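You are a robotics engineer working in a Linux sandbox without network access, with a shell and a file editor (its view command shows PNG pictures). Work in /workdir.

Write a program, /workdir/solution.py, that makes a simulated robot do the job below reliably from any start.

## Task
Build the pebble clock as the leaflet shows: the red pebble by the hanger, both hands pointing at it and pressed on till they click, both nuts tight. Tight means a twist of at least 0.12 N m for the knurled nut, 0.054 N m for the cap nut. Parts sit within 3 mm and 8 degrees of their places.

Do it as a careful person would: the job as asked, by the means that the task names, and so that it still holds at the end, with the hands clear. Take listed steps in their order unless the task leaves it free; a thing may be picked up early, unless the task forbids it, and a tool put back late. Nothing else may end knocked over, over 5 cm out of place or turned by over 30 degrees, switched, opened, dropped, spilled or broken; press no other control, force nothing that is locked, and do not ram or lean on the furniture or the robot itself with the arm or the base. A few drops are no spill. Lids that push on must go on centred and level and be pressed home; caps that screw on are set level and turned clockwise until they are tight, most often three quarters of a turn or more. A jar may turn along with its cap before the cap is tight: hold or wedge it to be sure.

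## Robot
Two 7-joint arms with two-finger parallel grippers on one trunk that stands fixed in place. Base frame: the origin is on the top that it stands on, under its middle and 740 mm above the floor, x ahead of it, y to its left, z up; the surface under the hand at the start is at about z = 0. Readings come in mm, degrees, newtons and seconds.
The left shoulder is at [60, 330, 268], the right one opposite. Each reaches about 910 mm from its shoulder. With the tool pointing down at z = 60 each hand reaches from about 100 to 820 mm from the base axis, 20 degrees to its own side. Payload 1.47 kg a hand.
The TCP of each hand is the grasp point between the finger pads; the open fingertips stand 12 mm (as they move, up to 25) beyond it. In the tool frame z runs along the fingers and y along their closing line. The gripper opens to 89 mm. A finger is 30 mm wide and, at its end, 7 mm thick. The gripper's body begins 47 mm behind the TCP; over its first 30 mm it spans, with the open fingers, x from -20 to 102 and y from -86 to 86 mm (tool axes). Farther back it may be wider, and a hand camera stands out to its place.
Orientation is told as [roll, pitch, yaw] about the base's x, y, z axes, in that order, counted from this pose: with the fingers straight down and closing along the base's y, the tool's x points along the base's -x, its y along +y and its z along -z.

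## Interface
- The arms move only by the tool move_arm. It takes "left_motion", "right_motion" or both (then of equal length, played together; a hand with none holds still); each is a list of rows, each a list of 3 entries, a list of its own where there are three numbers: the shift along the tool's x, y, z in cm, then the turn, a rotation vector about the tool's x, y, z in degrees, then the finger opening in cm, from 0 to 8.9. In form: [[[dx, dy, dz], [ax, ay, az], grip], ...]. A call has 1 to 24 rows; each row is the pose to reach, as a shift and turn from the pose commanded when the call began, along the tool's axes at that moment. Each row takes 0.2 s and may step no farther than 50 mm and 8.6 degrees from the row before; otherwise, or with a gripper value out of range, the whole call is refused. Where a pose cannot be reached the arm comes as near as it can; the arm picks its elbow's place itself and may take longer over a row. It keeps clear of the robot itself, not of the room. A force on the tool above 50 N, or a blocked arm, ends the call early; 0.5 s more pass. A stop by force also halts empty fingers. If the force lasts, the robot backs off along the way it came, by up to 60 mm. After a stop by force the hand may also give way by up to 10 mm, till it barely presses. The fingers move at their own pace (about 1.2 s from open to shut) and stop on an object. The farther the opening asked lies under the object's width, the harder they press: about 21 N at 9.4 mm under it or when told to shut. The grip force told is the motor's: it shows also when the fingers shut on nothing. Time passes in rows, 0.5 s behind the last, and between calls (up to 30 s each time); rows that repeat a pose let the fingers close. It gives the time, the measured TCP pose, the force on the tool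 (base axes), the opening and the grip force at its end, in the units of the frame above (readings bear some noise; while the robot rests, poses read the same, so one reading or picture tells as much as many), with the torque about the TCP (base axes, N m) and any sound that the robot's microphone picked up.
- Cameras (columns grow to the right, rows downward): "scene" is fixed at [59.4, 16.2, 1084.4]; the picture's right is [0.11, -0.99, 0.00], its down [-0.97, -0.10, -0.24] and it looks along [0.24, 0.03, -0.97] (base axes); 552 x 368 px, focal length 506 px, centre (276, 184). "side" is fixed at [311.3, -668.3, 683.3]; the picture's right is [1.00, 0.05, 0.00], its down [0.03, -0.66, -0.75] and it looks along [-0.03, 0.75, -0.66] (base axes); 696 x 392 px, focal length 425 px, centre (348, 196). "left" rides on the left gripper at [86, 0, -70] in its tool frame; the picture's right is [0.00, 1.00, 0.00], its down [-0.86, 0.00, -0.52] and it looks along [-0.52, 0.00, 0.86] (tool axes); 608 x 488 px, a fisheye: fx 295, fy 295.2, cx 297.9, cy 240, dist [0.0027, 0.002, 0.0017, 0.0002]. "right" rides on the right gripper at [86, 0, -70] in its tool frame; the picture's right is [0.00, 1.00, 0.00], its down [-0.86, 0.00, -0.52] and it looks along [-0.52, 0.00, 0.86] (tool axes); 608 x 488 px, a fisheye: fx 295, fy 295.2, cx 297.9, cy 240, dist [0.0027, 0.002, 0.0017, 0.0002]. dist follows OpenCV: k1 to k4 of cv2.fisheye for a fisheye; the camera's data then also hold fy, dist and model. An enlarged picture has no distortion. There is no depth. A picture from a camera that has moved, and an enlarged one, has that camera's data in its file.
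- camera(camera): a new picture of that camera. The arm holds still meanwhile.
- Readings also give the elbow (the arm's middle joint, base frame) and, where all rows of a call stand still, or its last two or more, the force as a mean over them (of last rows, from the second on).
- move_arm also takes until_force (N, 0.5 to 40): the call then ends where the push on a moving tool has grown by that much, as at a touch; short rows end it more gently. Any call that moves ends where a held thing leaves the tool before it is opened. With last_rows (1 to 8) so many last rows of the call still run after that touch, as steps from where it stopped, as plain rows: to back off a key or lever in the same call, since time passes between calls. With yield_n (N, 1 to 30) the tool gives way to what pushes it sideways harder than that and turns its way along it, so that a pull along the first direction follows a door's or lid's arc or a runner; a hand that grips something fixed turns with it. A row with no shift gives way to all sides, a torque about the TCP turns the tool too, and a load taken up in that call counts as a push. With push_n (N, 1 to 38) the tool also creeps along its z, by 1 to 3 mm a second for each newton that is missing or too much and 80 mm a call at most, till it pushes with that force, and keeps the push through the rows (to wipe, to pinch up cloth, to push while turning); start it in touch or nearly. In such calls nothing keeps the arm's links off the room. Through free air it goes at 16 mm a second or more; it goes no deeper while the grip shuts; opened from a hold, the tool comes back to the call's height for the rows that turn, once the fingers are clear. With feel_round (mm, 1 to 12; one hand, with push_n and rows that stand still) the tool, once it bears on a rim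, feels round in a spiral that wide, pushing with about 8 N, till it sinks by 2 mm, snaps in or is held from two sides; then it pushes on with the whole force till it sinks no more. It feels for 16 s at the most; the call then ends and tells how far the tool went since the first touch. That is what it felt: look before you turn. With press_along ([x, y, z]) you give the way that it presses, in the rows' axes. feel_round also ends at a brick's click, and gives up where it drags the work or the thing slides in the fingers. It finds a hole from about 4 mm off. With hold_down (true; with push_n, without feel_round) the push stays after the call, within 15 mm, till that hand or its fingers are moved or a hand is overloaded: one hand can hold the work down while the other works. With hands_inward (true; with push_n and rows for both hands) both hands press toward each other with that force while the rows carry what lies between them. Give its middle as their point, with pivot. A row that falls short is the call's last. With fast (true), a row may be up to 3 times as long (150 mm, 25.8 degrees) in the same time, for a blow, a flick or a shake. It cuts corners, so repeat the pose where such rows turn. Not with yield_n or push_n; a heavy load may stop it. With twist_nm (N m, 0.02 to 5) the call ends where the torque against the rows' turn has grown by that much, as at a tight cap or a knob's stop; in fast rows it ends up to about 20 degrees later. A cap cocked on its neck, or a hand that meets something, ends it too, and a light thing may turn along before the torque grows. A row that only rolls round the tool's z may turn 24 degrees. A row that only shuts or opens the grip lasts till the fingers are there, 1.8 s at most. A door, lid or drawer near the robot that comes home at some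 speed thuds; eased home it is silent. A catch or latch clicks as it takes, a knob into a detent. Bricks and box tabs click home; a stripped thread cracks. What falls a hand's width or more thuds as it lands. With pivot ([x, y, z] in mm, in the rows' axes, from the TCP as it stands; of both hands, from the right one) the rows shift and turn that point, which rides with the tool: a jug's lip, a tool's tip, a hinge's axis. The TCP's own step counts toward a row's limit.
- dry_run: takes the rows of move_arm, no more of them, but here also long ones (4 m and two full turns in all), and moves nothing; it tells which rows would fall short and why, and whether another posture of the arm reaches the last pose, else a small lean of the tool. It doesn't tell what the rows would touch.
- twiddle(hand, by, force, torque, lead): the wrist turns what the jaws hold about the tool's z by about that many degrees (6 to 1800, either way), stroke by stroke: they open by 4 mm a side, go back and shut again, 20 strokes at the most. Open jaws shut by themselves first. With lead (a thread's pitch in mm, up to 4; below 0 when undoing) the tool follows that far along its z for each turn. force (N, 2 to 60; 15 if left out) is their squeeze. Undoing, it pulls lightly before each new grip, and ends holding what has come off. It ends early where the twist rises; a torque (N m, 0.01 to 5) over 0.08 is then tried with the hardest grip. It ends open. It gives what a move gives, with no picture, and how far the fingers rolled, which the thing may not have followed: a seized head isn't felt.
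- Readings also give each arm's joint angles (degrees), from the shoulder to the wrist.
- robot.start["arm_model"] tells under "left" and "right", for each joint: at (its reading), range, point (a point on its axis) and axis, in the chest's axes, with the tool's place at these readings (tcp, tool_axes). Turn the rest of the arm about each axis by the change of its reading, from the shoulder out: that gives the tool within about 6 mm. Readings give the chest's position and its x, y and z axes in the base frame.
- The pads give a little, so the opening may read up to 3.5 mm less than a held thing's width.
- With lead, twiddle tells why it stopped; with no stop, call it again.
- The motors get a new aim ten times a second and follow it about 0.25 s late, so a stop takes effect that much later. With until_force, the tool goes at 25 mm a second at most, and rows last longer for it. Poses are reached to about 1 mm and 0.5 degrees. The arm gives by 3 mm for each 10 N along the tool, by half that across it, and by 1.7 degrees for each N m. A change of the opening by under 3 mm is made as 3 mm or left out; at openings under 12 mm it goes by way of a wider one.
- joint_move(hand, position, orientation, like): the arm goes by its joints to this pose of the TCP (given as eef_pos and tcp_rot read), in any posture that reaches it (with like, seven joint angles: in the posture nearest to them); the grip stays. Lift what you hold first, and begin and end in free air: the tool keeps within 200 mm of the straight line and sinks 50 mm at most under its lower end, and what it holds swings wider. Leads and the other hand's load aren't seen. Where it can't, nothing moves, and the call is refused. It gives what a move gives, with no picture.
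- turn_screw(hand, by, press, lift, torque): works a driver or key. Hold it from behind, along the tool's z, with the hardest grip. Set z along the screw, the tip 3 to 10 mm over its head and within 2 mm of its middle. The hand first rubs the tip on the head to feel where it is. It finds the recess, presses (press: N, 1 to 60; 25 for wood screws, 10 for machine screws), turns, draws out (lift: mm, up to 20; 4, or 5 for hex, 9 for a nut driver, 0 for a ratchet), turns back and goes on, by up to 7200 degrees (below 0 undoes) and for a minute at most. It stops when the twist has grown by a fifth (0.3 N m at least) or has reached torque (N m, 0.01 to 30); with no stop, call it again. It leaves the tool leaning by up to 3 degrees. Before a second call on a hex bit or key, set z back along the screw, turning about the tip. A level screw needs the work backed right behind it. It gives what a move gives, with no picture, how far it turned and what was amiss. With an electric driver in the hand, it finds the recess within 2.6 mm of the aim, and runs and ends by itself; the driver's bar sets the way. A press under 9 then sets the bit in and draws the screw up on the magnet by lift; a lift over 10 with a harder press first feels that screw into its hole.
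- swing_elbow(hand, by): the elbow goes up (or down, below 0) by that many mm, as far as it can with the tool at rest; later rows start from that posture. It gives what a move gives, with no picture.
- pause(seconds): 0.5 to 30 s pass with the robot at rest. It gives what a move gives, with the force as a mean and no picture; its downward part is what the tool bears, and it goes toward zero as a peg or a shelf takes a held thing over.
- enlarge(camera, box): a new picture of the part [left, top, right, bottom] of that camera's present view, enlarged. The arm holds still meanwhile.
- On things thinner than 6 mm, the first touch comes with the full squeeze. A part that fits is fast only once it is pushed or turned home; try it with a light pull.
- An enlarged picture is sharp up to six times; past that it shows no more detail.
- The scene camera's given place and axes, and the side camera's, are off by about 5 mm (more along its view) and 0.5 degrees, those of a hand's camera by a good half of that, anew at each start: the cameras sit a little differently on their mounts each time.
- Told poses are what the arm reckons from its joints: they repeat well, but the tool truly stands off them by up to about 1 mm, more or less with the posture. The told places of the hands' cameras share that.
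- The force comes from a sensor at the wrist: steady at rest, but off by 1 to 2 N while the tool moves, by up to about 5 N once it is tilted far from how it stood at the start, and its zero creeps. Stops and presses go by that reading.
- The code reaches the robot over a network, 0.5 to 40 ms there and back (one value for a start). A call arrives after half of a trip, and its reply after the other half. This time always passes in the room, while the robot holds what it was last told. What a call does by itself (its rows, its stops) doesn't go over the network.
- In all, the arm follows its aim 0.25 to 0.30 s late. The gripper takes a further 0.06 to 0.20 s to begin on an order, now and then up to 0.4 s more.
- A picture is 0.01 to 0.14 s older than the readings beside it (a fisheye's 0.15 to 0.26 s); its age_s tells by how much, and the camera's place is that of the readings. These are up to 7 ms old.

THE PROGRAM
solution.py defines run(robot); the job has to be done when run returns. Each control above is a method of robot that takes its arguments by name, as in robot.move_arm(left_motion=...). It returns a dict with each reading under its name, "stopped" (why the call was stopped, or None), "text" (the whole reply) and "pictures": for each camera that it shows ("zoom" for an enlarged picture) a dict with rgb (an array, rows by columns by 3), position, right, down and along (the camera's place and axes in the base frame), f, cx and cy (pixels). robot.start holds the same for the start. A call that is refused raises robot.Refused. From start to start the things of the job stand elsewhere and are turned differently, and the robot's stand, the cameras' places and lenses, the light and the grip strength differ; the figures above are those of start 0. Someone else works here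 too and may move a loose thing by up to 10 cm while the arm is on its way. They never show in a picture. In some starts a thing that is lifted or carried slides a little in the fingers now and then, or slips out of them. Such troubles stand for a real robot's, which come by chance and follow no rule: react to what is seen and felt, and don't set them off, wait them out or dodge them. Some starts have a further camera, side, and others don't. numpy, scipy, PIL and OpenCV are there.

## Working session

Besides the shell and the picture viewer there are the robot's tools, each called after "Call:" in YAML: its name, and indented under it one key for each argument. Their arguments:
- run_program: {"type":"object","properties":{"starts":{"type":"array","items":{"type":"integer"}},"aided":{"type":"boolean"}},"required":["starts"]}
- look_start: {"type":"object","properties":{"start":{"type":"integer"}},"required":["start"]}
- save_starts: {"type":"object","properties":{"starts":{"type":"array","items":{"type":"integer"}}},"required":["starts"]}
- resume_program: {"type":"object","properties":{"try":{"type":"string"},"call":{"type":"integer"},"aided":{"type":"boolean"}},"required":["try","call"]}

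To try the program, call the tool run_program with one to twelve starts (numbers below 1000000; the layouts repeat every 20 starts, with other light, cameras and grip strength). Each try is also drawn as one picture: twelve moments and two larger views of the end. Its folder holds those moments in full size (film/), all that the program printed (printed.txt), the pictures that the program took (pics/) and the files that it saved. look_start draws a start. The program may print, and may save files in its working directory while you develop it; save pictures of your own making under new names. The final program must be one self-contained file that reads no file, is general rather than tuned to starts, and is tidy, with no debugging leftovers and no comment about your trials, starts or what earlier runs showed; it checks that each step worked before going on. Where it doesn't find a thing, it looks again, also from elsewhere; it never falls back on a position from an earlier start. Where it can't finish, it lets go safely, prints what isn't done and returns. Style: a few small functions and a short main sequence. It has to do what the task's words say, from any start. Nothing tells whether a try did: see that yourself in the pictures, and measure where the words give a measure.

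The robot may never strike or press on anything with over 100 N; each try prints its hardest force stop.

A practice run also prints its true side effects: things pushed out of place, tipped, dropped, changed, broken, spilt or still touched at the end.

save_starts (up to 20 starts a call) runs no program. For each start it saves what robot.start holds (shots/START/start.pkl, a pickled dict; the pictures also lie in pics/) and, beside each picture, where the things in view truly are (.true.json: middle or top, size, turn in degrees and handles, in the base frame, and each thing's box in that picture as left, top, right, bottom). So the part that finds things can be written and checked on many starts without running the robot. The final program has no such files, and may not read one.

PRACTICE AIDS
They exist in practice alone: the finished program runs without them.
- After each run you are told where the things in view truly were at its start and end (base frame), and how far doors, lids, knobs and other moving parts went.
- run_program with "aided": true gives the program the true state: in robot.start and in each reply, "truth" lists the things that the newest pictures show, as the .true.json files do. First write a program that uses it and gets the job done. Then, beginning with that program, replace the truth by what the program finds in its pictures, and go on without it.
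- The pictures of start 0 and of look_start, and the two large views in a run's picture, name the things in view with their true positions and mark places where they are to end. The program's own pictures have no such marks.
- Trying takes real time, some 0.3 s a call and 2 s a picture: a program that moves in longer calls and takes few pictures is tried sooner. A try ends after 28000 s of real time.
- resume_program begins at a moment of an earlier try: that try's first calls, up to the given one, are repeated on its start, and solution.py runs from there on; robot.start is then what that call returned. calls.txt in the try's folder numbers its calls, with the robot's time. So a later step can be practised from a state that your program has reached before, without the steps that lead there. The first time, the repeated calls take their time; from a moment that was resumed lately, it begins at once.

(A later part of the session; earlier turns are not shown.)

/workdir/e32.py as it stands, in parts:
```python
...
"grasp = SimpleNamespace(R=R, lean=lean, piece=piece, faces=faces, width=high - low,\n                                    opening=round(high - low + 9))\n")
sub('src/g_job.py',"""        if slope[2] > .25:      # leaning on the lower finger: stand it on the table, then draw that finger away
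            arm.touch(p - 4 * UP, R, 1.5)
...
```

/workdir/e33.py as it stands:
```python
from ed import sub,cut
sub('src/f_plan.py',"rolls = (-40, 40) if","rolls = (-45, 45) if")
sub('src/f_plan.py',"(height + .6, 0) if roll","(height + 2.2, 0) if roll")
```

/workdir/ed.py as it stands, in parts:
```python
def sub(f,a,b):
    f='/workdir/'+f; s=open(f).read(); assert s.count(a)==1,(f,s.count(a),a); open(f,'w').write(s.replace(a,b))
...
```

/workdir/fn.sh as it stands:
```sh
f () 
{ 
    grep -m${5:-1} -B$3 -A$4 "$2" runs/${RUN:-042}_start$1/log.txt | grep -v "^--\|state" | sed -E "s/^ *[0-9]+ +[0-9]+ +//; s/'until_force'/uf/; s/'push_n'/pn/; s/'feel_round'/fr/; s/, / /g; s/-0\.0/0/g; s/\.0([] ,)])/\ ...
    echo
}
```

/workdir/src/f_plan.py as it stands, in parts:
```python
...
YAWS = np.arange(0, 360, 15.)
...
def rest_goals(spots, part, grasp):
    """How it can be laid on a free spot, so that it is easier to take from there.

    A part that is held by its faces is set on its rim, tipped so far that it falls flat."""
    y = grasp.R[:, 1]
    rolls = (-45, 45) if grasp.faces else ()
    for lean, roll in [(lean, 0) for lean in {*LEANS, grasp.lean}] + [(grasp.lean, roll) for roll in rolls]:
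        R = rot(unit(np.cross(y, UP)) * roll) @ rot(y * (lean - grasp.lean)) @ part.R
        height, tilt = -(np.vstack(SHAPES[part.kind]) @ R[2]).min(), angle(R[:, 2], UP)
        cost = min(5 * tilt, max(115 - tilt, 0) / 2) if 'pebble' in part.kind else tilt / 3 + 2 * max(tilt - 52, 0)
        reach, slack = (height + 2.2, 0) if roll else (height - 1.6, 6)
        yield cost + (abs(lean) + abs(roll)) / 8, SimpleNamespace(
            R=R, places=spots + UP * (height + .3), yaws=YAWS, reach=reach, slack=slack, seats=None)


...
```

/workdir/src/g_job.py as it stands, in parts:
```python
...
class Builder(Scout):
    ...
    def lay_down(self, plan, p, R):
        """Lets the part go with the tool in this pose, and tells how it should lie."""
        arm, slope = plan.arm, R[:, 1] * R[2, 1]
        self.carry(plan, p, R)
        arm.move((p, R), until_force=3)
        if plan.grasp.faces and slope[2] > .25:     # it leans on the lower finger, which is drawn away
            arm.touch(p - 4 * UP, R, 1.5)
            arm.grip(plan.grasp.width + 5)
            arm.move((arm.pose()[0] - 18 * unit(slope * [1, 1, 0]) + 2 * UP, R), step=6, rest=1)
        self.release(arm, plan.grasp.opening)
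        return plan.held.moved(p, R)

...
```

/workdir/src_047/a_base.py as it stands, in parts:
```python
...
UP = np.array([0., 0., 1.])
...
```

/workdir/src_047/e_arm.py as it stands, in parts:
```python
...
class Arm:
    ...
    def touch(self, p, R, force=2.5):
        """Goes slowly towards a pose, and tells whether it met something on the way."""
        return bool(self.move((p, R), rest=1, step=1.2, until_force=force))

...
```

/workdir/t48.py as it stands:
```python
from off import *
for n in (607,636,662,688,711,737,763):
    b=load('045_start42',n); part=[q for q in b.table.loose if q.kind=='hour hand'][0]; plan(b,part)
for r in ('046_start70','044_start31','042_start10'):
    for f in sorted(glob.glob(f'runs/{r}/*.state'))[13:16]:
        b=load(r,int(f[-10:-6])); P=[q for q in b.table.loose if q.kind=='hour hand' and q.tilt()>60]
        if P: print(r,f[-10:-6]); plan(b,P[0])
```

```bash
cd /workdir && cat > e34.py <<'E'
from ed import sub,cut
sub('src/f_plan.py',"reach, slack = (height + 2.2, 0) if roll else (height - 1.6, 6)","height, slack = (height + 3.5, 0) if roll else (height + .3, 6)")
sub('src/f_plan.py',"places=spots + UP * (height + .3), yaws=YAWS, reach=reach, slack","places=spots + UP * height, yaws=YAWS, reach=height - 1.9, slack")
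sub('src/g_job.py',"arm.touch(p - 4 * UP, R, 1.5)","arm.touch(p - 7 * UP, R, 1.5)")
E
python3 e34.py; python3 t48.py; grep -h "Looking" runs/045_start41/log.txt runs/045_start42/log.txt;  . ./fn.sh; RUN=045 W=170 f 41 'Looking' 3 0 3 | sed 's/head pan.*//'; RUN=045 W=170 f 42 'Looking' 3 0 4 | sed 's/head pan.*//' | tail -14; ./mk.sh dev "ONLY=lambda s:'hand' in s[0] or 'knurled' in s[0]; SKIP_GREY=True; STOP=7"
```

```text
   hour h [ 201. -124.    8.] t91 r yaw -183 lean 0 off 0.0 dep -2.0 hold -2.0 rest [ 474. -274.   31.] t46 [inf, 50.9] 
   hour h [ 476. -250.    8.] t90 r yaw -189 lean 0 off -0.0 dep -2.0 hold -2.0 rest [ 547. -334.   31.] t45 [inf, 38.8] 
   hour h [ 555. -306.    7.] t89 r yaw -197 lean 0 off -0.0 dep -2.0 hold -2.0 rest [ 454. -258.   31.] t44 [inf, 39.2] 
   hour h [ 461. -235.    8.] t89 r yaw -200 lean 0 off -0.0 dep -2.8 hold -2.8 rest [ 543. -274.   31.] t44 [inf, 47.1] 
   hour h [ 556. -249.    7.] t90 r yaw -211 lean 0 off 0.0 dep -2.0 hold -2.0 rest [ 540. -376.   31.] t45 [inf, 38.8] 
   hour h [ 552. -358.    8.] t90 r yaw -214 lean 0 off 0.0 dep -2.0 hold -2.0 rest [ 544. -273.   31.] t45 [inf, 39.3] 
   hour h [ 555. -251.    7.] t86 r yaw -220 lean 0 off 0.0 dep -4.0 hold -4.0 rest [ 467. -290.   31.] t41 [inf, 68.6] 
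046_start70 0699
   hour h [ 203. -157.    8.] t90 r yaw -85 lean -20 off 13.9 dep -2.6 hold -2.6 rest [ 533. -247.   33.] t45 [inf, 60.3] 
046_start70 0725
   hour h [ 203. -157.    8.] t90 r yaw -85 lean -20 off 13.9 dep -2.6 hold -2.6 rest [ 533. -247.   33.] t45 [inf, 60.3] 
044_start31 0749
   hour h [ 252. -118.    8.] t90 l yaw -188 lean 0 off -0.0 dep -2.0 hold -2.0 rest [543. 463.  31.] t45 [inf, 39.1] 
042_start10 0580
   hour h [ 206. -157.    8.] t90 r yaw -85 lean -20 off 13.9 dep -2.6 hold -2.6 rest [ 533. -247.   34.] t45 [inf, 60.1] 
Looking again: the red pebble is no longer where it was
Looking again: the red pebble is no longer where it was
Looking again: the red pebble is no longer where it was
Looking again: the red pebble is no longer where it was
Looking again: the cap nut is no longer where it was
Looking again: the part slipped out of the fingers
Looking again: the part slipped out of the fingers
Looking again: the hour hand is no longer where it was
Looking again: the hour hand is no longer where it was
PLAN red pe [311.8 -72.9 10.1] t160 h-100 r yaw -85 lean -10 roll 0 off 9 depth 1.2 w 25.4 hold 1.7 -> None [491 -174 34] yaw -85 tip 0 t169 short 0 cost [inf inf inf 34.
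inspect #293 red pe [311.8 -72.9 10.1] t160 h-100 n 0 sc 0.00 fill -1.00 NO ('d' [0 0 0] [0 0 0]) | true d[1 0.6 0.4] t160 y-39.0
Looking again: the red pebble is no longer where it was
PLAN red pe [311.8 -73.1 10.2] t159 h-100 r yaw -100 lean -10 roll 0 off 12.5 depth 1.2 w 26.4 hold 1.5 -> None [517 -361 31] yaw -100 tip 10 t179 short 0 cost [inf inf i
inspect #338 red pe [311.8 -73.1 10.2] t159 h-100 n 0 sc 0.00 fill 0.29 NO ('d' [0 0 0] [0 0 0]) | true d[1.1 0.5 0.4] t160 y-39.0
Looking again: the red pebble is no longer where it was
PLAN red pe [311.8 -72.9 10.1] t160 h-101 r yaw -86 lean -10 roll 0 off 12.5 depth 1.2 w 25.5 hold 0.8 -> None [504 -237 38] yaw -71 tip 35 t135 short 0 cost [inf inf inf
inspect #380 red pe [311.8 -72.9 10.1] t160 h-101 n 0 sc 0.00 fill 0.26 NO ('d' [0 0 0] [0 0 0]) | true d[1.1 0.7 0.4] t160 y-39.0
Looking again: the red pebble is no longer where it was

Looking again: the part slipped out of the fingers
#1082 r 3 {uf: 6} [520.6 -351.7 103] [0 0 -84] F [0.9 -0.9 0.3] g14.0/26 [z79 t0 y74] 
route r [521 -352 103] [221 37 103] [[415 -306 120] [266 -111 120]]
#1083 r 6 {} [415.7 -306.1 119.7] [0 0 -84] F [0.5 -0.9 0.4] g14.0/27 [z96 t0 y74] 
Looking again: the part slipped out of the fingers
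#1144 r 4 {} [361.1 -179.7 145] [0 -20 -120] F [0.6 -0.8 -0.1] g23.6/0 [z25 t0 y4] 
#1146 r 4 {} [363.6 -192.3 100.9] [0 -10 72] F [0.8 -0.8 0] g23.6/0 [z25 t0 y4] 
inspect #1147 hour h [362 -196.7 24.8] t0 h94 n 87 sc 0.00 fill 0.70 NO ('d' [-0.1 0.4 -0.1] [0 0 0]) | true d[-0.1 0 -0.3] t0 y4.0
Looking again: the hour hand is no longer where it was
PLAN hour h [362 -196.6 25] t0 h94 r yaw 72 lean 0 roll 0 off -10.7 depth 1.2 w 14.9 hold 1.2 -> [0 0] [211 40 71] yaw -15 tip 0 t0 short 0 cost [48.7] 3.4s
#1186 r 3 {} [333.8 -231.4 100.6] [0 0 60] F [0.7 -0.8 0.3] g24.0/0 [z25 t0 y4] 
inspect #1189 hour h [362 -196.6 25] t0 h94 n 90 sc 0.00 fill 0.72 NO ('d' [0.1 0.3 -0.1] [-1 0 0]) | true d[0.1 0 -0.2] t0 y4.0
Looking again: the hour hand is no longer where it was

1775 solution.py
```

Call:
run_program:
  starts: [62,82,102,122,142,162,50,90,110,130,71,91]
  aided: true

```text
start 62: the program ran to its end; ended at 697 s after 359 calls; force stops 0; side effects: none; picture: runs/051_start62/film.png
truly, at the start (base frame, mm): clock dial middle [237.0, 38.0, 33.0], turned -82.0 degrees; pegged pebble middle [300.0, -200.0, 24.0], turned -152.0 degrees; pegged pebble middle [217.0, 367.0, 23.0], turned 85.0 degrees; pegged pebble middle [216.0, 311.0, 23.0], turned -156.0 degrees; pegged pebble middle [300.0, -260.0, 24.0], turned 14.0 degrees; pegged pebble middle [216.0, 255.0, 23.0], turned 42.0 degrees; pegged pebble middle [273.0, 366.0, 23.0], turned -130.0 degrees; pegged pebble middle [321.0, -154.0, 22.0], turned -167.0 degrees; pegged pebble middle [272.0, 310.0, 23.0], turned -137.0 degrees; pegged pebble middle [272.0, 254.0, 23.0], turned 128.0 degrees; pegged pebble middle [430.0, -248.0, 14.0], turned -26.0 degrees; pegged pebble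 middle [329.0, 366.0, 23.0], turned 176.0 degrees; pegged pebble middle [328.0, 310.0, 23.0], turned -178.0 degrees; knurled nut middle [240.0, -208.0, 18.0], turned 90.0 degrees; hour hand middle [185.0, -123.0, 6.0], turned -2.0 degrees; minute hand middle [184.0, -389.0, 5.0], turned 136.0 degrees
truly, at the end (base frame, mm): clock dial middle [237.0, 39.0, 33.0], turned -82.0 degrees; pegged pebble middle [300.0, -200.0, 24.0], turned -152.0 degrees; pegged pebble middle [217.0, 367.0, 23.0], turned 85.0 degrees; pegged pebble middle [216.0, 311.0, 23.0], turned -156.0 degrees; pegged pebble middle [300.0, -260.0, 24.0], turned 14.0 degrees; pegged pebble middle [216.0, 255.0, 23.0], turned 42.0 degrees; pegged pebble middle [273.0, 366.0, 23.0], turned -130.0 degrees; pegged pebble middle [321.0, -154.0, 22.0], turned -167.0 degrees; pegged pebble middle [272.0, 310.0, 23.0], turned -137.0 degrees; pegged pebble middle [272.0, 254.0, 23.0], turned 128.0 degrees; pegged pebble middle [430.0, -248.0, 14.0], turned -26.0 degrees; pegged pebble middle [329.0, 366.0, 23.0], turned 176.0 degrees; pegged pebble middle [328.0, 310.0, 23.0], turned -178.0 degrees; knurled nut middle [222.0, 37.0, 38.0], turned 89.0 degrees; hour hand middle [237.0, 40.0, 48.0], turned -81.0 degrees; minute hand middle [245.0, 40.0, 57.0], turned -83.0 degrees
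Not done: red pebble, grey pebble, grey pebble, black pebble, grey pebble, grey pebble, black pebble, grey peb x1
 728   696 end

start 82: the program ran to its end; ended at 522 s after 259 calls; force stops 0; side effects: none; picture: runs/051_start82/film.png
truly, at the start (base frame, mm): clock dial middle [237.0, 38.0, 33.0], turned -82.0 degrees; pegged pebble middle [299.0, -200.0, 24.0], turned -152.0 degrees; pegged pebble middle [217.0, 367.0, 23.0], turned 85.0 degrees; pegged pebble middle [216.0, 311.0, 23.0], turned -156.0 degrees; pegged pebble middle [299.0, -260.0, 24.0], turned 14.0 degrees; pegged pebble middle [216.0, 255.0, 23.0], turned 42.0 degrees; pegged pebble middle [273.0, 366.0, 23.0], turned -130.0 degrees; pegged pebble middle [321.0, -154.0, 22.0], turned -167.0 degrees; pegged pebble middle [272.0, 310.0, 23.0], turned -137.0 degrees; pegged pebble middle [272.0, 254.0, 23.0], turned 128.0 degrees; pegged pebble middle [430.0, -249.0, 14.0], turned -26.0 degrees; pegged pebble middle [329.0, 366.0, 23.0], turned 176.0 degrees; pegged pebble middle [328.0, 310.0, 23.0], turned -178.0 degrees; knurled nut middle [240.0, -208.0, 18.0], turned 90.0 degrees; hour hand middle [185.0, -123.0, 6.0], turned -2.0 degrees; minute hand middle [184.0, -389.0, 5.0], turned 136.0 degrees
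truly, at the end (base frame, mm): clock dial middle [237.0, 38.0, 33.0], turned -82.0 degrees; pegged pebble middle [299.0, -200.0, 24.0], turned -152.0 degrees; pegged pebble middle [217.0, 367.0, 23.0], turned 85.0 degrees; pegged pebble middle [216.0, 311.0, 23.0], turned -156.0 degrees; pegged pebble middle [299.0, -260.0, 24.0], turned 14.0 degrees; pegged pebble middle [216.0, 255.0, 23.0], turned 42.0 degrees; pegged pebble middle [273.0, 366.0, 23.0], turned -130.0 degrees; pegged pebble middle [321.0, -154.0, 22.0], turned -167.0 degrees; pegged pebble middle [272.0, 310.0, 23.0], turned -137.0 degrees; pegged pebble middle [272.0, 254.0, 23.0], turned 128.0 degrees; pegged pebble middle [430.0, -249.0, 14.0], turned -26.0 degrees; pegged pebble middle [329.0, 366.0, 23.0], turned 176.0 degrees; pegged pebble middle [328.0, 310.0, 23.0], turned -178.0 degrees; knurled nut middle [223.0, 36.0, 38.0], turned 80.0 degrees; hour hand middle [472.0, 355.0, 5.0], turned -67.0 degrees; minute hand middle [184.0, -389.0, 5.0], turned 136.0 degrees
the left arm has no free way x9
While clearing the hands: the left arm has no free way x1
Not done: red pebble, grey pebble, grey pebble, black pebble, grey pebble, grey pebble, black pebble, grey peb x1
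 570   522 end

start 102: the program ran to its end; ended at 749 s after 404 calls; force stops 0; side effects: none; picture: runs/051_start102/film.png
truly, at the start (base frame, mm): clock dial middle [237.0, 38.0, 33.0], turned -82.0 degrees; pegged pebble middle [300.0, -200.0, 24.0], turned -152.0 degrees; pegged pebble middle [217.0, 367.0, 23.0], turned 85.0 degrees; pegged pebble middle [216.0, 311.0, 23.0], turned -156.0 degrees; pegged pebble middle [300.0, -260.0, 24.0], turned 14.0 degrees; pegged pebble middle [216.0, 255.0, 23.0], turned 42.0 degrees; pegged pebble middle [273.0, 366.0, 23.0], turned -130.0 degrees; pegged pebble middle [321.0, -154.0, 22.0], turned -167.0 degrees; pegged pebble middle [272.0, 310.0, 23.0], turned -137.0 degrees; pegged pebble middle [272.0, 254.0, 23.0], turned 128.0 degrees; pegged pebble middle [430.0, -248.0, 14.0], turned -26.0 degrees; pegged pebble middle [329.0, 366.0, 23.0], turned 176.0 degrees; pegged pebble middle [328.0, 310.0, 23.0], turned -178.0 degrees; knurled nut middle [240.0, -208.0, 18.0], turned 90.0 degrees; hour hand middle [185.0, -123.0, 6.0], turned -2.0 degrees; minute hand middle [184.0, -389.0, 5.0], turned 136.0 degrees
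truly, at the end (base frame, mm): clock dial middle [237.0, 38.0, 33.0], turned -82.0 degrees; pegged pebble middle [300.0, -200.0, 24.0], turned -152.0 degrees; pegged pebble middle [217.0, 367.0, 23.0], turned 85.0 degrees; pegged pebble middle [216.0, 311.0, 23.0], turned -156.0 degrees; pegged pebble middle [300.0, -260.0, 24.0], turned 14.0 degrees; pegged pebble middle [216.0, 255.0, 23.0], turned 42.0 degrees; pegged pebble middle [273.0, 366.0, 23.0], turned -130.0 degrees; pegged pebble middle [321.0, -154.0, 22.0], turned -167.0 degrees; pegged pebble middle [272.0, 310.0, 23.0], turned -137.0 degrees; pegged pebble middle [272.0, 254.0, 23.0], turned 128.0 degrees; pegged pebble middle [430.0, -248.0, 14.0], turned -26.0 degrees; pegged pebble middle [329.0, 366.0, 23.0], turned 176.0 degrees; pegged pebble middle [328.0, 310.0, 23.0], turned -178.0 degrees; knurled nut middle [222.0, 36.0, 38.0], turned 98.0 degrees; hour hand middle [237.0, 39.0, 48.0], turned -82.0 degrees; minute hand middle [245.0, 39.0, 57.0], turned -84.0 degrees
Not done: red pebble, grey pebble, grey pebble, black pebble, grey pebble, grey pebble, black pebble, grey peb x1
 775   749 end

start 122: the program ran to its end; ended at 733 s after 388 calls; force stops 0; side effects: none; picture: runs/051_start122/film.png
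truly, at the start (base frame, mm): clock dial middle [237.0, 38.0, 33.0], turned -82.0 degrees; pegged pebble middle [299.0, -200.0, 24.0], turned -152.0 degrees; pegged pebble middle [217.0, 367.0, 23.0], turned 85.0 degrees; pegged pebble middle [216.0, 311.0, 23.0], turned -156.0 degrees; pegged pebble middle [299.0, -260.0, 24.0], turned 14.0 degrees; pegged pebble middle [216.0, 255.0, 23.0], turned 42.0 degrees; pegged pebble middle [273.0, 366.0, 23.0], turned -130.0 degrees; pegged pebble middle [321.0, -154.0, 22.0], turned -167.0 degrees; pegged pebble middle [272.0, 310.0, 23.0], turned -137.0 degrees; pegged pebble middle [272.0, 254.0, 23.0], turned 128.0 degrees; pegged pebble middle [430.0, -249.0, 14.0], turned -26.0 degrees; pegged pebble middle [329.0, 366.0, 23.0], turned 176.0 degrees; pegged pebble middle [328.0, 310.0, 23.0], turned -178.0 degrees; knurled nut middle [240.0, -208.0, 18.0], turned 90.0 degrees; hour hand middle [185.0, -123.0, 6.0], turned -2.0 degrees; minute hand middle [184.0, -389.0, 5.0], turned 136.0 degrees
truly, at the end (base frame, mm): clock dial middle [237.0, 38.0, 33.0], turned -82.0 degrees; pegged pebble middle [299.0, -200.0, 24.0], turned -152.0 degrees; pegged pebble middle [217.0, 367.0, 23.0], turned 85.0 degrees; pegged pebble middle [216.0, 311.0, 23.0], turned -156.0 degrees; pegged pebble middle [299.0, -260.0, 24.0], turned 14.0 degrees; pegged pebble middle [216.0, 255.0, 23.0], turned 42.0 degrees; pegged pebble middle [273.0, 366.0, 23.0], turned -130.0 degrees; pegged pebble middle [321.0, -154.0, 22.0], turned -167.0 degrees; pegged pebble middle [272.0, 310.0, 23.0], turned -137.0 degrees; pegged pebble middle [272.0, 254.0, 23.0], turned 128.0 degrees; pegged pebble middle [430.0, -249.0, 14.0],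 turned -26.0 degrees; pegged pebble middle [329.0, 366.0, 23.0], turned 176.0 degrees; pegged pebble middle [328.0, 310.0, 23.0], turned -178.0 degrees; knurled nut middle [223.0, 36.0, 38.0], turned 92.0 degrees; hour hand middle [238.0, 38.0, 48.0], turned -82.0 degrees; minute hand middle [246.0, 40.0, 57.0], turned -80.0 degrees
Not done: red pebble, grey pebble, grey pebble, black pebble, grey pebble, grey pebble, black pebble, grey peb x1
 721   733 end

start 142: the program ran to its end; ended at 697 s after 355 calls; force stops 0; side effects: none; picture: runs/051_start142/film.png
truly, at the start (base frame, mm): clock dial middle [237.0, 38.0, 33.0], turned -82.0 degrees; pegged pebble middle [300.0, -200.0, 24.0], turned -152.0 degrees; pegged pebble middle [217.0, 367.0, 23.0], turned 85.0 degrees; pegged pebble middle [216.0, 311.0, 23.0], turned -156.0 degrees; pegged pebble middle [300.0, -260.0, 24.0], turned 14.0 degrees; pegged pebble middle [216.0, 255.0, 23.0], turned 42.0 degrees; pegged pebble middle [273.0, 366.0, 23.0], turned -130.0 degrees; pegged pebble middle [321.0, -154.0, 22.0], turned -167.0 degrees; pegged pebble middle [272.0, 310.0, 23.0], turned -137.0 degrees; pegged pebble middle [272.0, 254.0, 23.0], turned 128.0 degrees; pegged pebble middle [430.0, -248.0, 14.0], turned -26.0 degrees; pegged pebble middle [329.0, 366.0, 23.0], turned 176.0 degrees; pegged pebble middle [328.0, 310.0, 23.0], turned -178.0 degrees; knurled nut middle [240.0, -208.0, 18.0], turned 90.0 degrees; hour hand middle [185.0, -123.0, 6.0], turned -2.0 degrees; minute hand middle [184.0, -389.0, 5.0], turned 136.0 degrees
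truly, at the end (base frame, mm): clock dial middle [237.0, 39.0, 33.0], turned -82.0 degrees; pegged pebble middle [300.0, -200.0, 24.0], turned -152.0 degrees; pegged pebble middle [217.0, 367.0, 23.0], turned 85.0 degrees; pegged pebble middle [216.0, 311.0, 23.0], turned -156.0 degrees; pegged pebble middle [300.0, -260.0, 24.0], turned 14.0 degrees; pegged pebble middle [216.0, 255.0, 23.0], turned 42.0 degrees; pegged pebble middle [273.0, 366.0, 23.0], turned -130.0 degrees; pegged pebble middle [321.0, -154.0, 22.0], turned -167.0 degrees; pegged pebble middle [272.0, 310.0, 23.0], turned -137.0 degrees; pegged pebble middle [272.0, 254.0, 23.0], turned 128.0 degrees; pegged pebble middle [430.0, -248.0, 14.0], turned -26.0 degrees; pegged pebble middle [329.0, 366.0, 23.0], turned 176.0 degrees; pegged pebble middle [328.0, 310.0, 23.0], turned -178.0 degrees; knurled nut middle [223.0, 37.0, 38.0], turned 86.0 degrees; hour hand middle [238.0, 39.0, 48.0], turned -81.0 degrees; minute hand middle [246.0, 40.0, 57.0], turned -82.0 degrees
Not done: red pebble, grey pebble, grey pebble, black pebble, grey pebble, grey pebble, black pebble, grey peb x1
 708   697 end

start 162: the program ran to its end; ended at 486 s after 231 calls; force stops 0; side effects: none; picture: runs/051_start162/film.png
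truly, at the start (base frame, mm): clock dial middle [237.0, 38.0, 33.0], turned -82.0 degrees; pegged pebble middle [299.0, -200.0, 24.0], turned -152.0 degrees; pegged pebble middle [217.0, 367.0, 23.0], turned 85.0 degrees; pegged pebble middle [216.0, 311.0, 23.0], turned -156.0 degrees; pegged pebble middle [299.0, -260.0, 24.0], turned 14.0 degrees; pegged pebble middle [216.0, 255.0, 23.0], turned 42.0 degrees; pegged pebble middle [273.0, 366.0, 23.0], turned -130.0 degrees; pegged pebble middle [321.0, -154.0, 22.0], turned -167.0 degrees; pegged pebble middle [272.0, 310.0, 23.0], turned -137.0 degrees; pegged pebble middle [272.0, 254.0, 23.0], turned 128.0 degrees; pegged pebble middle [430.0, -249.0, 14.0], turned -26.0 degrees; pegged pebble middle [329.0, 366.0, 23.0], turned 176.0 degrees; pegged pebble middle [328.0, 310.0, 23.0], turned -178.0 degrees; knurled nut middle [240.0, -208.0, 18.0], turned 90.0 degrees; hour hand middle [185.0, -123.0, 6.0], turned -2.0 degrees; minute hand middle [184.0, -389.0, 5.0], turned 136.0 degrees
truly, at the end (base frame, mm): clock dial middle [236.0, 38.0, 33.0], turned -82.0 degrees; pegged pebble middle [299.0, -200.0, 24.0], turned -152.0 degrees; pegged pebble middle [217.0, 367.0, 23.0], turned 85.0 degrees; pegged pebble middle [216.0, 311.0, 23.0], turned -156.0 degrees; pegged pebble middle [300.0, -260.0, 24.0], turned 14.0 degrees; pegged pebble middle [216.0, 255.0, 23.0], turned 42.0 degrees; pegged pebble middle [273.0, 366.0, 23.0], turned -130.0 degrees; pegged pebble middle [321.0, -154.0, 22.0], turned -167.0 degrees; pegged pebble middle [272.0, 310.0, 23.0], turned -137.0 degrees; pegged pebble middle [272.0, 254.0, 23.0], turned 128.0 degrees; pegged pebble middle [430.0, -249.0, 14.0],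 turned -26.0 degrees; pegged pebble middle [329.0, 366.0, 23.0], turned 176.0 degrees; pegged pebble middle [328.0, 310.0, 23.0], turned -178.0 degrees; knurled nut middle [222.0, 36.0, 38.0], turned 83.0 degrees; hour hand middle [471.0, 356.0, 5.0], turned -67.0 degrees; minute hand middle [184.0, -389.0, 5.0], turned 136.0 degrees
the left arm has no free way x9
While clearing the hands: the left arm has no free way x1
Not done: red pebble, grey pebble, grey pebble, black pebble, grey pebble, grey pebble, black pebble, grey peb x1
 503   485 end

start 50: the program ran to its end; ended at 682 s after 364 calls; force stops 0; side effects: none; picture: runs/051_start50/film.png
truly, at the start (base frame, mm): clock dial middle [296.0, 48.0, 33.0], turned -92.0 degrees; pegged pebble middle [358.0, -221.0, 24.0], turned -157.0 degrees; pegged pebble middle [264.0, 366.0, 23.0], turned 85.0 degrees; pegged pebble middle [264.0, 310.0, 23.0], turned -155.0 degrees; pegged pebble middle [353.0, -281.0, 24.0], turned 9.0 degrees; pegged pebble middle [264.0, 254.0, 23.0], turned 43.0 degrees; pegged pebble middle [320.0, 366.0, 23.0], turned -129.0 degrees; pegged pebble middle [401.0, -106.0, 14.0], turned 96.0 degrees; pegged pebble middle [320.0, 310.0, 23.0], turned -136.0 degrees; pegged pebble middle [320.0, 254.0, 23.0], turned 129.0 degrees; pegged pebble middle [456.0, -306.0, 14.0], turned 55.0 degrees; pegged pebble middle [376.0, 366.0, 23.0], turned 177.0 degrees; pegged pebble middle [376.0, 310.0, 23.0], turned -177.0 degrees; knurled nut middle [298.0, -224.0, 18.0], turned 86.0 degrees; hour hand middle [203.0, -142.0, 6.0], turned 95.0 degrees; minute hand middle [226.0, -308.0, 13.0], turned -81.0 degrees
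truly, at the end (base frame, mm): clock dial middle [294.0, 47.0, 33.0], turned -92.0 degrees; pegged pebble middle [358.0, -221.0, 24.0], turned -157.0 degrees; pegged pebble middle [264.0, 366.0, 23.0], turned 85.0 degrees; pegged pebble middle [264.0, 310.0, 23.0], turned -155.0 degrees; pegged pebble middle [353.0, -281.0, 24.0], turned 9.0 degrees; pegged pebble middle [264.0, 254.0, 23.0], turned 43.0 degrees; pegged pebble middle [320.0, 366.0, 23.0], turned -129.0 degrees; pegged pebble middle [401.0, -106.0, 14.0], turned 96.0 degrees; pegged pebble middle [320.0, 310.0, 23.0], turned -136.0 degrees; pegged pebble middle [320.0, 254.0, 23.0], turned 129.0 degrees; pegged pebble middle [456.0, -306.0, 14.0], turned 55.0 degrees; pegged pebble middle [376.0, 366.0, 23.0], turned 177.0 degrees; pegged pebble middle [376.0, 310.0, 23.0], turned -177.0 degrees; knurled nut middle [280.0, 47.0, 38.0], turned 69.0 degrees; hour hand middle [295.0, 47.0, 48.0], turned -92.0 degrees; minute hand middle [303.0, 46.0, 57.0], turned -93.0 degrees
Not done: red pebble, grey pebble, grey pebble, black pebble, grey pebble, grey pebble, black pebble, grey peb x1
 716   681 end

start 90: the program ran to its end; ended at 752 s after 403 calls; force stops 0; side effects: none; picture: runs/051_start90/film.png
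truly, at the start (base frame, mm): clock dial middle [296.0, 48.0, 33.0], turned -92.0 degrees; pegged pebble middle [358.0, -221.0, 24.0], turned -157.0 degrees; pegged pebble middle [264.0, 366.0, 23.0], turned 85.0 degrees; pegged pebble middle [264.0, 310.0, 23.0], turned -155.0 degrees; pegged pebble middle [353.0, -280.0, 24.0], turned 9.0 degrees; pegged pebble middle [264.0, 254.0, 23.0], turned 43.0 degrees; pegged pebble middle [320.0, 366.0, 23.0], turned -129.0 degrees; pegged pebble middle [401.0, -106.0, 14.0], turned 96.0 degrees; pegged pebble middle [320.0, 310.0, 23.0], turned -136.0 degrees; pegged pebble middle [320.0, 254.0, 23.0], turned 129.0 degrees; pegged pebble middle [456.0, -306.0, 14.0], turned 55.0 degrees; pegged pebble middle [376.0, 366.0, 23.0], turned 177.0 degrees; pegged pebble middle [376.0, 310.0, 23.0], turned -177.0 degrees; knurled nut middle [298.0, -224.0, 18.0], turned 86.0 degrees; hour hand middle [203.0, -142.0, 6.0], turned 95.0 degrees; minute hand middle [226.0, -307.0, 13.0], turned -81.0 degrees
truly, at the end (base frame, mm): clock dial middle [296.0, 48.0, 33.0], turned -92.0 degrees; pegged pebble middle [358.0, -221.0, 24.0], turned -157.0 degrees; pegged pebble middle [264.0, 366.0, 23.0], turned 85.0 degrees; pegged pebble middle [264.0, 310.0, 23.0], turned -155.0 degrees; pegged pebble middle [353.0, -280.0, 24.0], turned 9.0 degrees; pegged pebble middle [264.0, 254.0, 23.0], turned 43.0 degrees; pegged pebble middle [320.0, 366.0, 23.0], turned -129.0 degrees; pegged pebble middle [401.0, -106.0, 14.0], turned 96.0 degrees; pegged pebble middle [320.0, 310.0, 23.0], turned -136.0 degrees; pegged pebble middle [320.0, 254.0, 23.0], turned 129.0 degrees; pegged pebble middle [456.0, -306.0, 14.0], turned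 55.0 degrees; pegged pebble middle [376.0, 366.0, 23.0], turned 177.0 degrees; pegged pebble middle [376.0, 310.0, 23.0], turned -177.0 degrees; knurled nut middle [281.0, 48.0, 38.0], turned 90.0 degrees; hour hand middle [296.0, 47.0, 48.0], turned -94.0 degrees; minute hand middle [304.0, 47.0, 57.0], turned -93.0 degrees
Not done: red pebble, grey pebble, grey pebble, black pebble, grey pebble, grey pebble, black pebble, grey peb x1
 749   752 end

start 110: the program ran to its end; ended at 1125 s after 658 calls; force stops 0; side effects: none; picture: runs/051_start110/film.png
truly, at the start (base frame, mm): clock dial middle [296.0, 48.0, 33.0], turned -92.0 degrees; pegged pebble middle [358.0, -221.0, 24.0], turned -157.0 degrees; pegged pebble middle [264.0, 366.0, 23.0], turned 85.0 degrees; pegged pebble middle [264.0, 310.0, 23.0], turned -155.0 degrees; pegged pebble middle [353.0, -281.0, 24.0], turned 9.0 degrees; pegged pebble middle [264.0, 254.0, 23.0], turned 43.0 degrees; pegged pebble middle [320.0, 366.0, 23.0], turned -129.0 degrees; pegged pebble middle [401.0, -106.0, 14.0], turned 96.0 degrees; pegged pebble middle [320.0, 310.0, 23.0], turned -136.0 degrees; pegged pebble middle [320.0, 254.0, 23.0], turned 129.0 degrees; pegged pebble middle [456.0, -306.0, 14.0], turned 55.0 degrees; pegged pebble middle [376.0, 366.0, 23.0], turned 177.0 degrees; pegged pebble middle [376.0, 310.0, 23.0], turned -177.0 degrees; knurled nut middle [298.0, -224.0, 18.0], turned 86.0 degrees; hour hand middle [203.0, -142.0, 6.0], turned 95.0 degrees; minute hand middle [226.0, -308.0, 13.0], turned -81.0 degrees
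truly, at the end (base frame, mm): clock dial middle [296.0, 47.0, 33.0], turned -92.0 degrees; pegged pebble middle [358.0, -221.0, 24.0], turned -157.0 degrees; pegged pebble middle [264.0, 366.0, 23.0], turned 85.0 degrees; pegged pebble middle [264.0, 310.0, 23.0], turned -155.0 degrees; pegged pebble middle [353.0, -281.0, 24.0], turned 9.0 degrees; pegged pebble middle [264.0, 254.0, 23.0], turned 43.0 degrees; pegged pebble middle [320.0, 366.0, 23.0], turned -129.0 degrees; pegged pebble middle [401.0, -106.0, 14.0], turned 96.0 degrees; pegged pebble middle [320.0, 310.0, 23.0], turned -136.0 degrees; pegged pebble middle [320.0, 254.0, 23.0], turned 129.0 degrees; pegged pebble middle [456.0, -306.0, 14.0], turned 55.0 degrees; pegged pebble middle [376.0, 366.0, 23.0], turned 177.0 degrees; pegged pebble middle [376.0, 310.0, 23.0], turned -177.0 degrees; knurled nut middle [282.0, 48.0, 38.0], turned 86.0 degrees; hour hand middle [297.0, 47.0, 48.0], turned -92.0 degrees; minute hand middle [305.0, 47.0, 57.0], turned -91.0 degrees
the hour hand is not where it was let go x1
Not done: red pebble, grey pebble, grey pebble, black pebble, grey pebble, grey pebble, black pebble, grey peb x1
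1114  1125 end

start 130: the program ran to its end; ended at 715 s after 384 calls; force stops 0; side effects: none; picture: runs/051_start130/film.png
truly, at the start (base frame, mm): clock dial middle [296.0, 48.0, 33.0], turned -92.0 degrees; pegged pebble middle [358.0, -221.0, 24.0], turned -157.0 degrees; pegged pebble middle [264.0, 366.0, 23.0], turned 85.0 degrees; pegged pebble middle [264.0, 310.0, 23.0], turned -155.0 degrees; pegged pebble middle [353.0, -281.0, 24.0], turned 9.0 degrees; pegged pebble middle [264.0, 254.0, 23.0], turned 43.0 degrees; pegged pebble middle [320.0, 366.0, 23.0], turned -129.0 degrees; pegged pebble middle [401.0, -106.0, 14.0], turned 96.0 degrees; pegged pebble middle [320.0, 310.0, 23.0], turned -136.0 degrees; pegged pebble middle [320.0, 254.0, 23.0], turned 129.0 degrees; pegged pebble middle [456.0, -306.0, 14.0], turned 55.0 degrees; pegged pebble middle [376.0, 366.0, 23.0], turned 177.0 degrees; pegged pebble middle [376.0, 310.0, 23.0], turned -177.0 degrees; knurled nut middle [298.0, -224.0, 18.0], turned 86.0 degrees; hour hand middle [203.0, -142.0, 6.0], turned 95.0 degrees; minute hand middle [226.0, -308.0, 13.0], turned -81.0 degrees
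truly, at the end (base frame, mm): clock dial middle [296.0, 47.0, 33.0], turned -92.0 degrees; pegged pebble middle [358.0, -221.0, 24.0], turned -157.0 degrees; pegged pebble middle [264.0, 366.0, 23.0], turned 85.0 degrees; pegged pebble middle [264.0, 310.0, 23.0], turned -155.0 degrees; pegged pebble middle [353.0, -281.0, 24.0], turned 9.0 degrees; pegged pebble middle [264.0, 254.0, 23.0], turned 43.0 degrees; pegged pebble middle [320.0, 366.0, 23.0], turned -129.0 degrees; pegged pebble middle [401.0, -106.0, 14.0], turned 96.0 degrees; pegged pebble middle [320.0, 310.0, 23.0], turned -136.0 degrees; pegged pebble middle [320.0, 254.0, 23.0], turned 129.0 degrees; pegged pebble middle [456.0, -306.0, 14.0], turned 55.0 degrees; pegged pebble middle [376.0, 366.0, 23.0], turned 177.0 degrees; pegged pebble middle [376.0, 310.0, 23.0], turned -177.0 degrees; knurled nut middle [282.0, 48.0, 38.0], turned 78.0 degrees; hour hand middle [297.0, 48.0, 48.0], turned -91.0 degrees; minute hand middle [305.0, 47.0, 57.0], turned -93.0 degrees
Not done: red pebble, grey pebble, grey pebble, black pebble, grey pebble, grey pebble, black pebble, grey peb x1
 712   715 end

start 71: the program ran to its end; ended at 698 s after 370 calls; force stops 0; side effects: none; picture: runs/051_start71/film.png
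truly, at the start (base frame, mm): clock dial middle [270.0, 40.0, 33.0], turned 82.0 degrees; pegged pebble middle [349.0, -200.0, 24.0], turned -152.0 degrees; pegged pebble middle [264.0, 366.0, 23.0], turned 85.0 degrees; pegged pebble middle [264.0, 310.0, 23.0], turned -155.0 degrees; pegged pebble middle [308.0, -249.0, 22.0], turned -17.0 degrees; pegged pebble middle [264.0, 254.0, 23.0], turned 43.0 degrees; pegged pebble middle [320.0, 366.0, 23.0], turned -129.0 degrees; pegged pebble middle [461.0, -214.0, 14.0], turned -148.0 degrees; pegged pebble middle [320.0, 310.0, 23.0], turned -136.0 degrees; pegged pebble middle [320.0, 254.0, 23.0], turned 129.0 degrees; pegged pebble middle [478.0, -269.0, 14.0], turned 93.0 degrees; pegged pebble middle [376.0, 366.0, 23.0], turned 177.0 degrees; pegged pebble middle [376.0, 310.0, 23.0], turned -177.0 degrees; knurled nut middle [290.0, -208.0, 18.0], turned 90.0 degrees; hour hand middle [239.0, -130.0, 10.0], turned 108.0 degrees; minute hand middle [180.0, -375.0, 5.0], turned 39.0 degrees
truly, at the end (base frame, mm): clock dial middle [269.0, 40.0, 33.0], turned 82.0 degrees; pegged pebble middle [349.0, -200.0, 24.0], turned -152.0 degrees; pegged pebble middle [264.0, 366.0, 23.0], turned 85.0 degrees; pegged pebble middle [264.0, 310.0, 23.0], turned -155.0 degrees; pegged pebble middle [308.0, -249.0, 22.0], turned -17.0 degrees; pegged pebble middle [264.0, 254.0, 23.0], turned 43.0 degrees; pegged pebble middle [320.0, 366.0, 23.0], turned -129.0 degrees; pegged pebble middle [461.0, -214.0, 14.0], turned -148.0 degrees; pegged pebble middle [320.0, 310.0, 23.0], turned -136.0 degrees; pegged pebble middle [320.0, 254.0, 23.0], turned 129.0 degrees; pegged pebble middle [478.0, -269.0, 14.0],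 turned 93.0 degrees; pegged pebble middle [376.0, 366.0, 23.0], turned 177.0 degrees; pegged pebble middle [376.0, 310.0, 23.0], turned -177.0 degrees; knurled nut middle [283.0, 38.0, 38.0], turned 103.0 degrees; hour hand middle [268.0, 40.0, 48.0], turned 81.0 degrees; minute hand middle [260.0, 41.0, 57.0], turned 83.0 degrees
Not done: red pebble, grey pebble, grey pebble, black pebble, grey pebble, grey pebble, black pebble, grey peb x1
 709   698 end

start 91: the program ran to its end; ended at 726 s after 398 calls; force stops 0; side effects: none; picture: runs/051_start91/film.png
truly, at the start (base frame, mm): clock dial middle [270.0, 40.0, 33.0], turned 82.0 degrees; pegged pebble middle [350.0, -200.0, 24.0], turned -152.0 degrees; pegged pebble middle [264.0, 366.0, 23.0], turned 85.0 degrees; pegged pebble middle [264.0, 310.0, 23.0], turned -155.0 degrees; pegged pebble middle [308.0, -249.0, 22.0], turned -17.0 degrees; pegged pebble middle [264.0, 254.0, 23.0], turned 43.0 degrees; pegged pebble middle [320.0, 366.0, 23.0], turned -129.0 degrees; pegged pebble middle [461.0, -214.0, 14.0], turned -148.0 degrees; pegged pebble middle [320.0, 310.0, 23.0], turned -136.0 degrees; pegged pebble middle [320.0, 254.0, 23.0], turned 129.0 degrees; pegged pebble middle [478.0, -269.0, 14.0], turned 93.0 degrees; pegged pebble middle [376.0, 366.0, 23.0], turned 177.0 degrees; pegged pebble middle [376.0, 310.0, 23.0], turned -177.0 degrees; knurled nut middle [290.0, -208.0, 18.0], turned 90.0 degrees; hour hand middle [239.0, -130.0, 10.0], turned 108.0 degrees; minute hand middle [181.0, -374.0, 5.0], turned 39.0 degrees
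truly, at the end (base frame, mm): clock dial middle [269.0, 39.0, 33.0], turned 82.0 degrees; pegged pebble middle [350.0, -200.0, 24.0], turned -152.0 degrees; pegged pebble middle [264.0, 366.0, 23.0], turned 85.0 degrees; pegged pebble middle [264.0, 310.0, 23.0], turned -155.0 degrees; pegged pebble middle [308.0, -249.0, 22.0], turned -17.0 degrees; pegged pebble middle [264.0, 254.0, 23.0], turned 43.0 degrees; pegged pebble middle [320.0, 366.0, 23.0], turned -129.0 degrees; pegged pebble middle [461.0, -214.0, 14.0], turned -148.0 degrees; pegged pebble middle [320.0, 310.0, 23.0], turned -136.0 degrees; pegged pebble middle [320.0, 254.0, 23.0], turned 129.0 degrees; pegged pebble middle [478.0, -269.0, 14.0], turned 93.0 degrees; pegged pebble middle [376.0, 366.0, 23.0], turned 177.0 degrees; pegged pebble middle [376.0, 310.0, 23.0], turned -177.0 degrees; knurled nut middle [283.0, 37.0, 38.0], turned 91.0 degrees; hour hand middle [268.0, 40.0, 48.0], turned 81.0 degrees; minute hand middle [260.0, 41.0, 57.0], turned 81.0 degrees
Not done: red pebble, grey pebble, grey pebble, black pebble, grey pebble, grey pebble, black pebble, grey peb x1
 743   726 end
```

```bash
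cd /workdir; cat >> fn.sh <<'E'
pl () { for r in runs/$1_start*; do echo ${r#runs/} $(grep "PLAN\|Looking" $r/log.txt | sed -E 's/.*PLAN none.*/NONE/; s/.*PLAN (...).*\] t([0-9]+) h.*-> (None)?.*/\1\2\3/; s/Looking.*/!/; s/None/R/' | tr '\n' ' ' | cut -c1-260); done; }
E
. ./fn.sh; pl 051
```

```text
051_start102 knu0 hou90R hou0 min0
051_start110 knu0 NONE ! hou90R hou0 min0
051_start122 knu0 hou90R hou0 min0
051_start130 knu0 hou90R hou0 min0
051_start142 knu0 hou90R hou0 min0
051_start162 knu0 hou90R ! ! ! ! ! ! ! ! !
051_start50 knu0 hou90R hou0 min0
051_start62 knu0 hou90R hou0 min0
051_start71 knu0 hou30R hou0 min0
051_start82 knu0 hou90R ! ! ! ! ! ! ! ! !
051_start90 knu0 hou90R hou0 min0
051_start91 knu0 NONE hou90R hou0 min0
```

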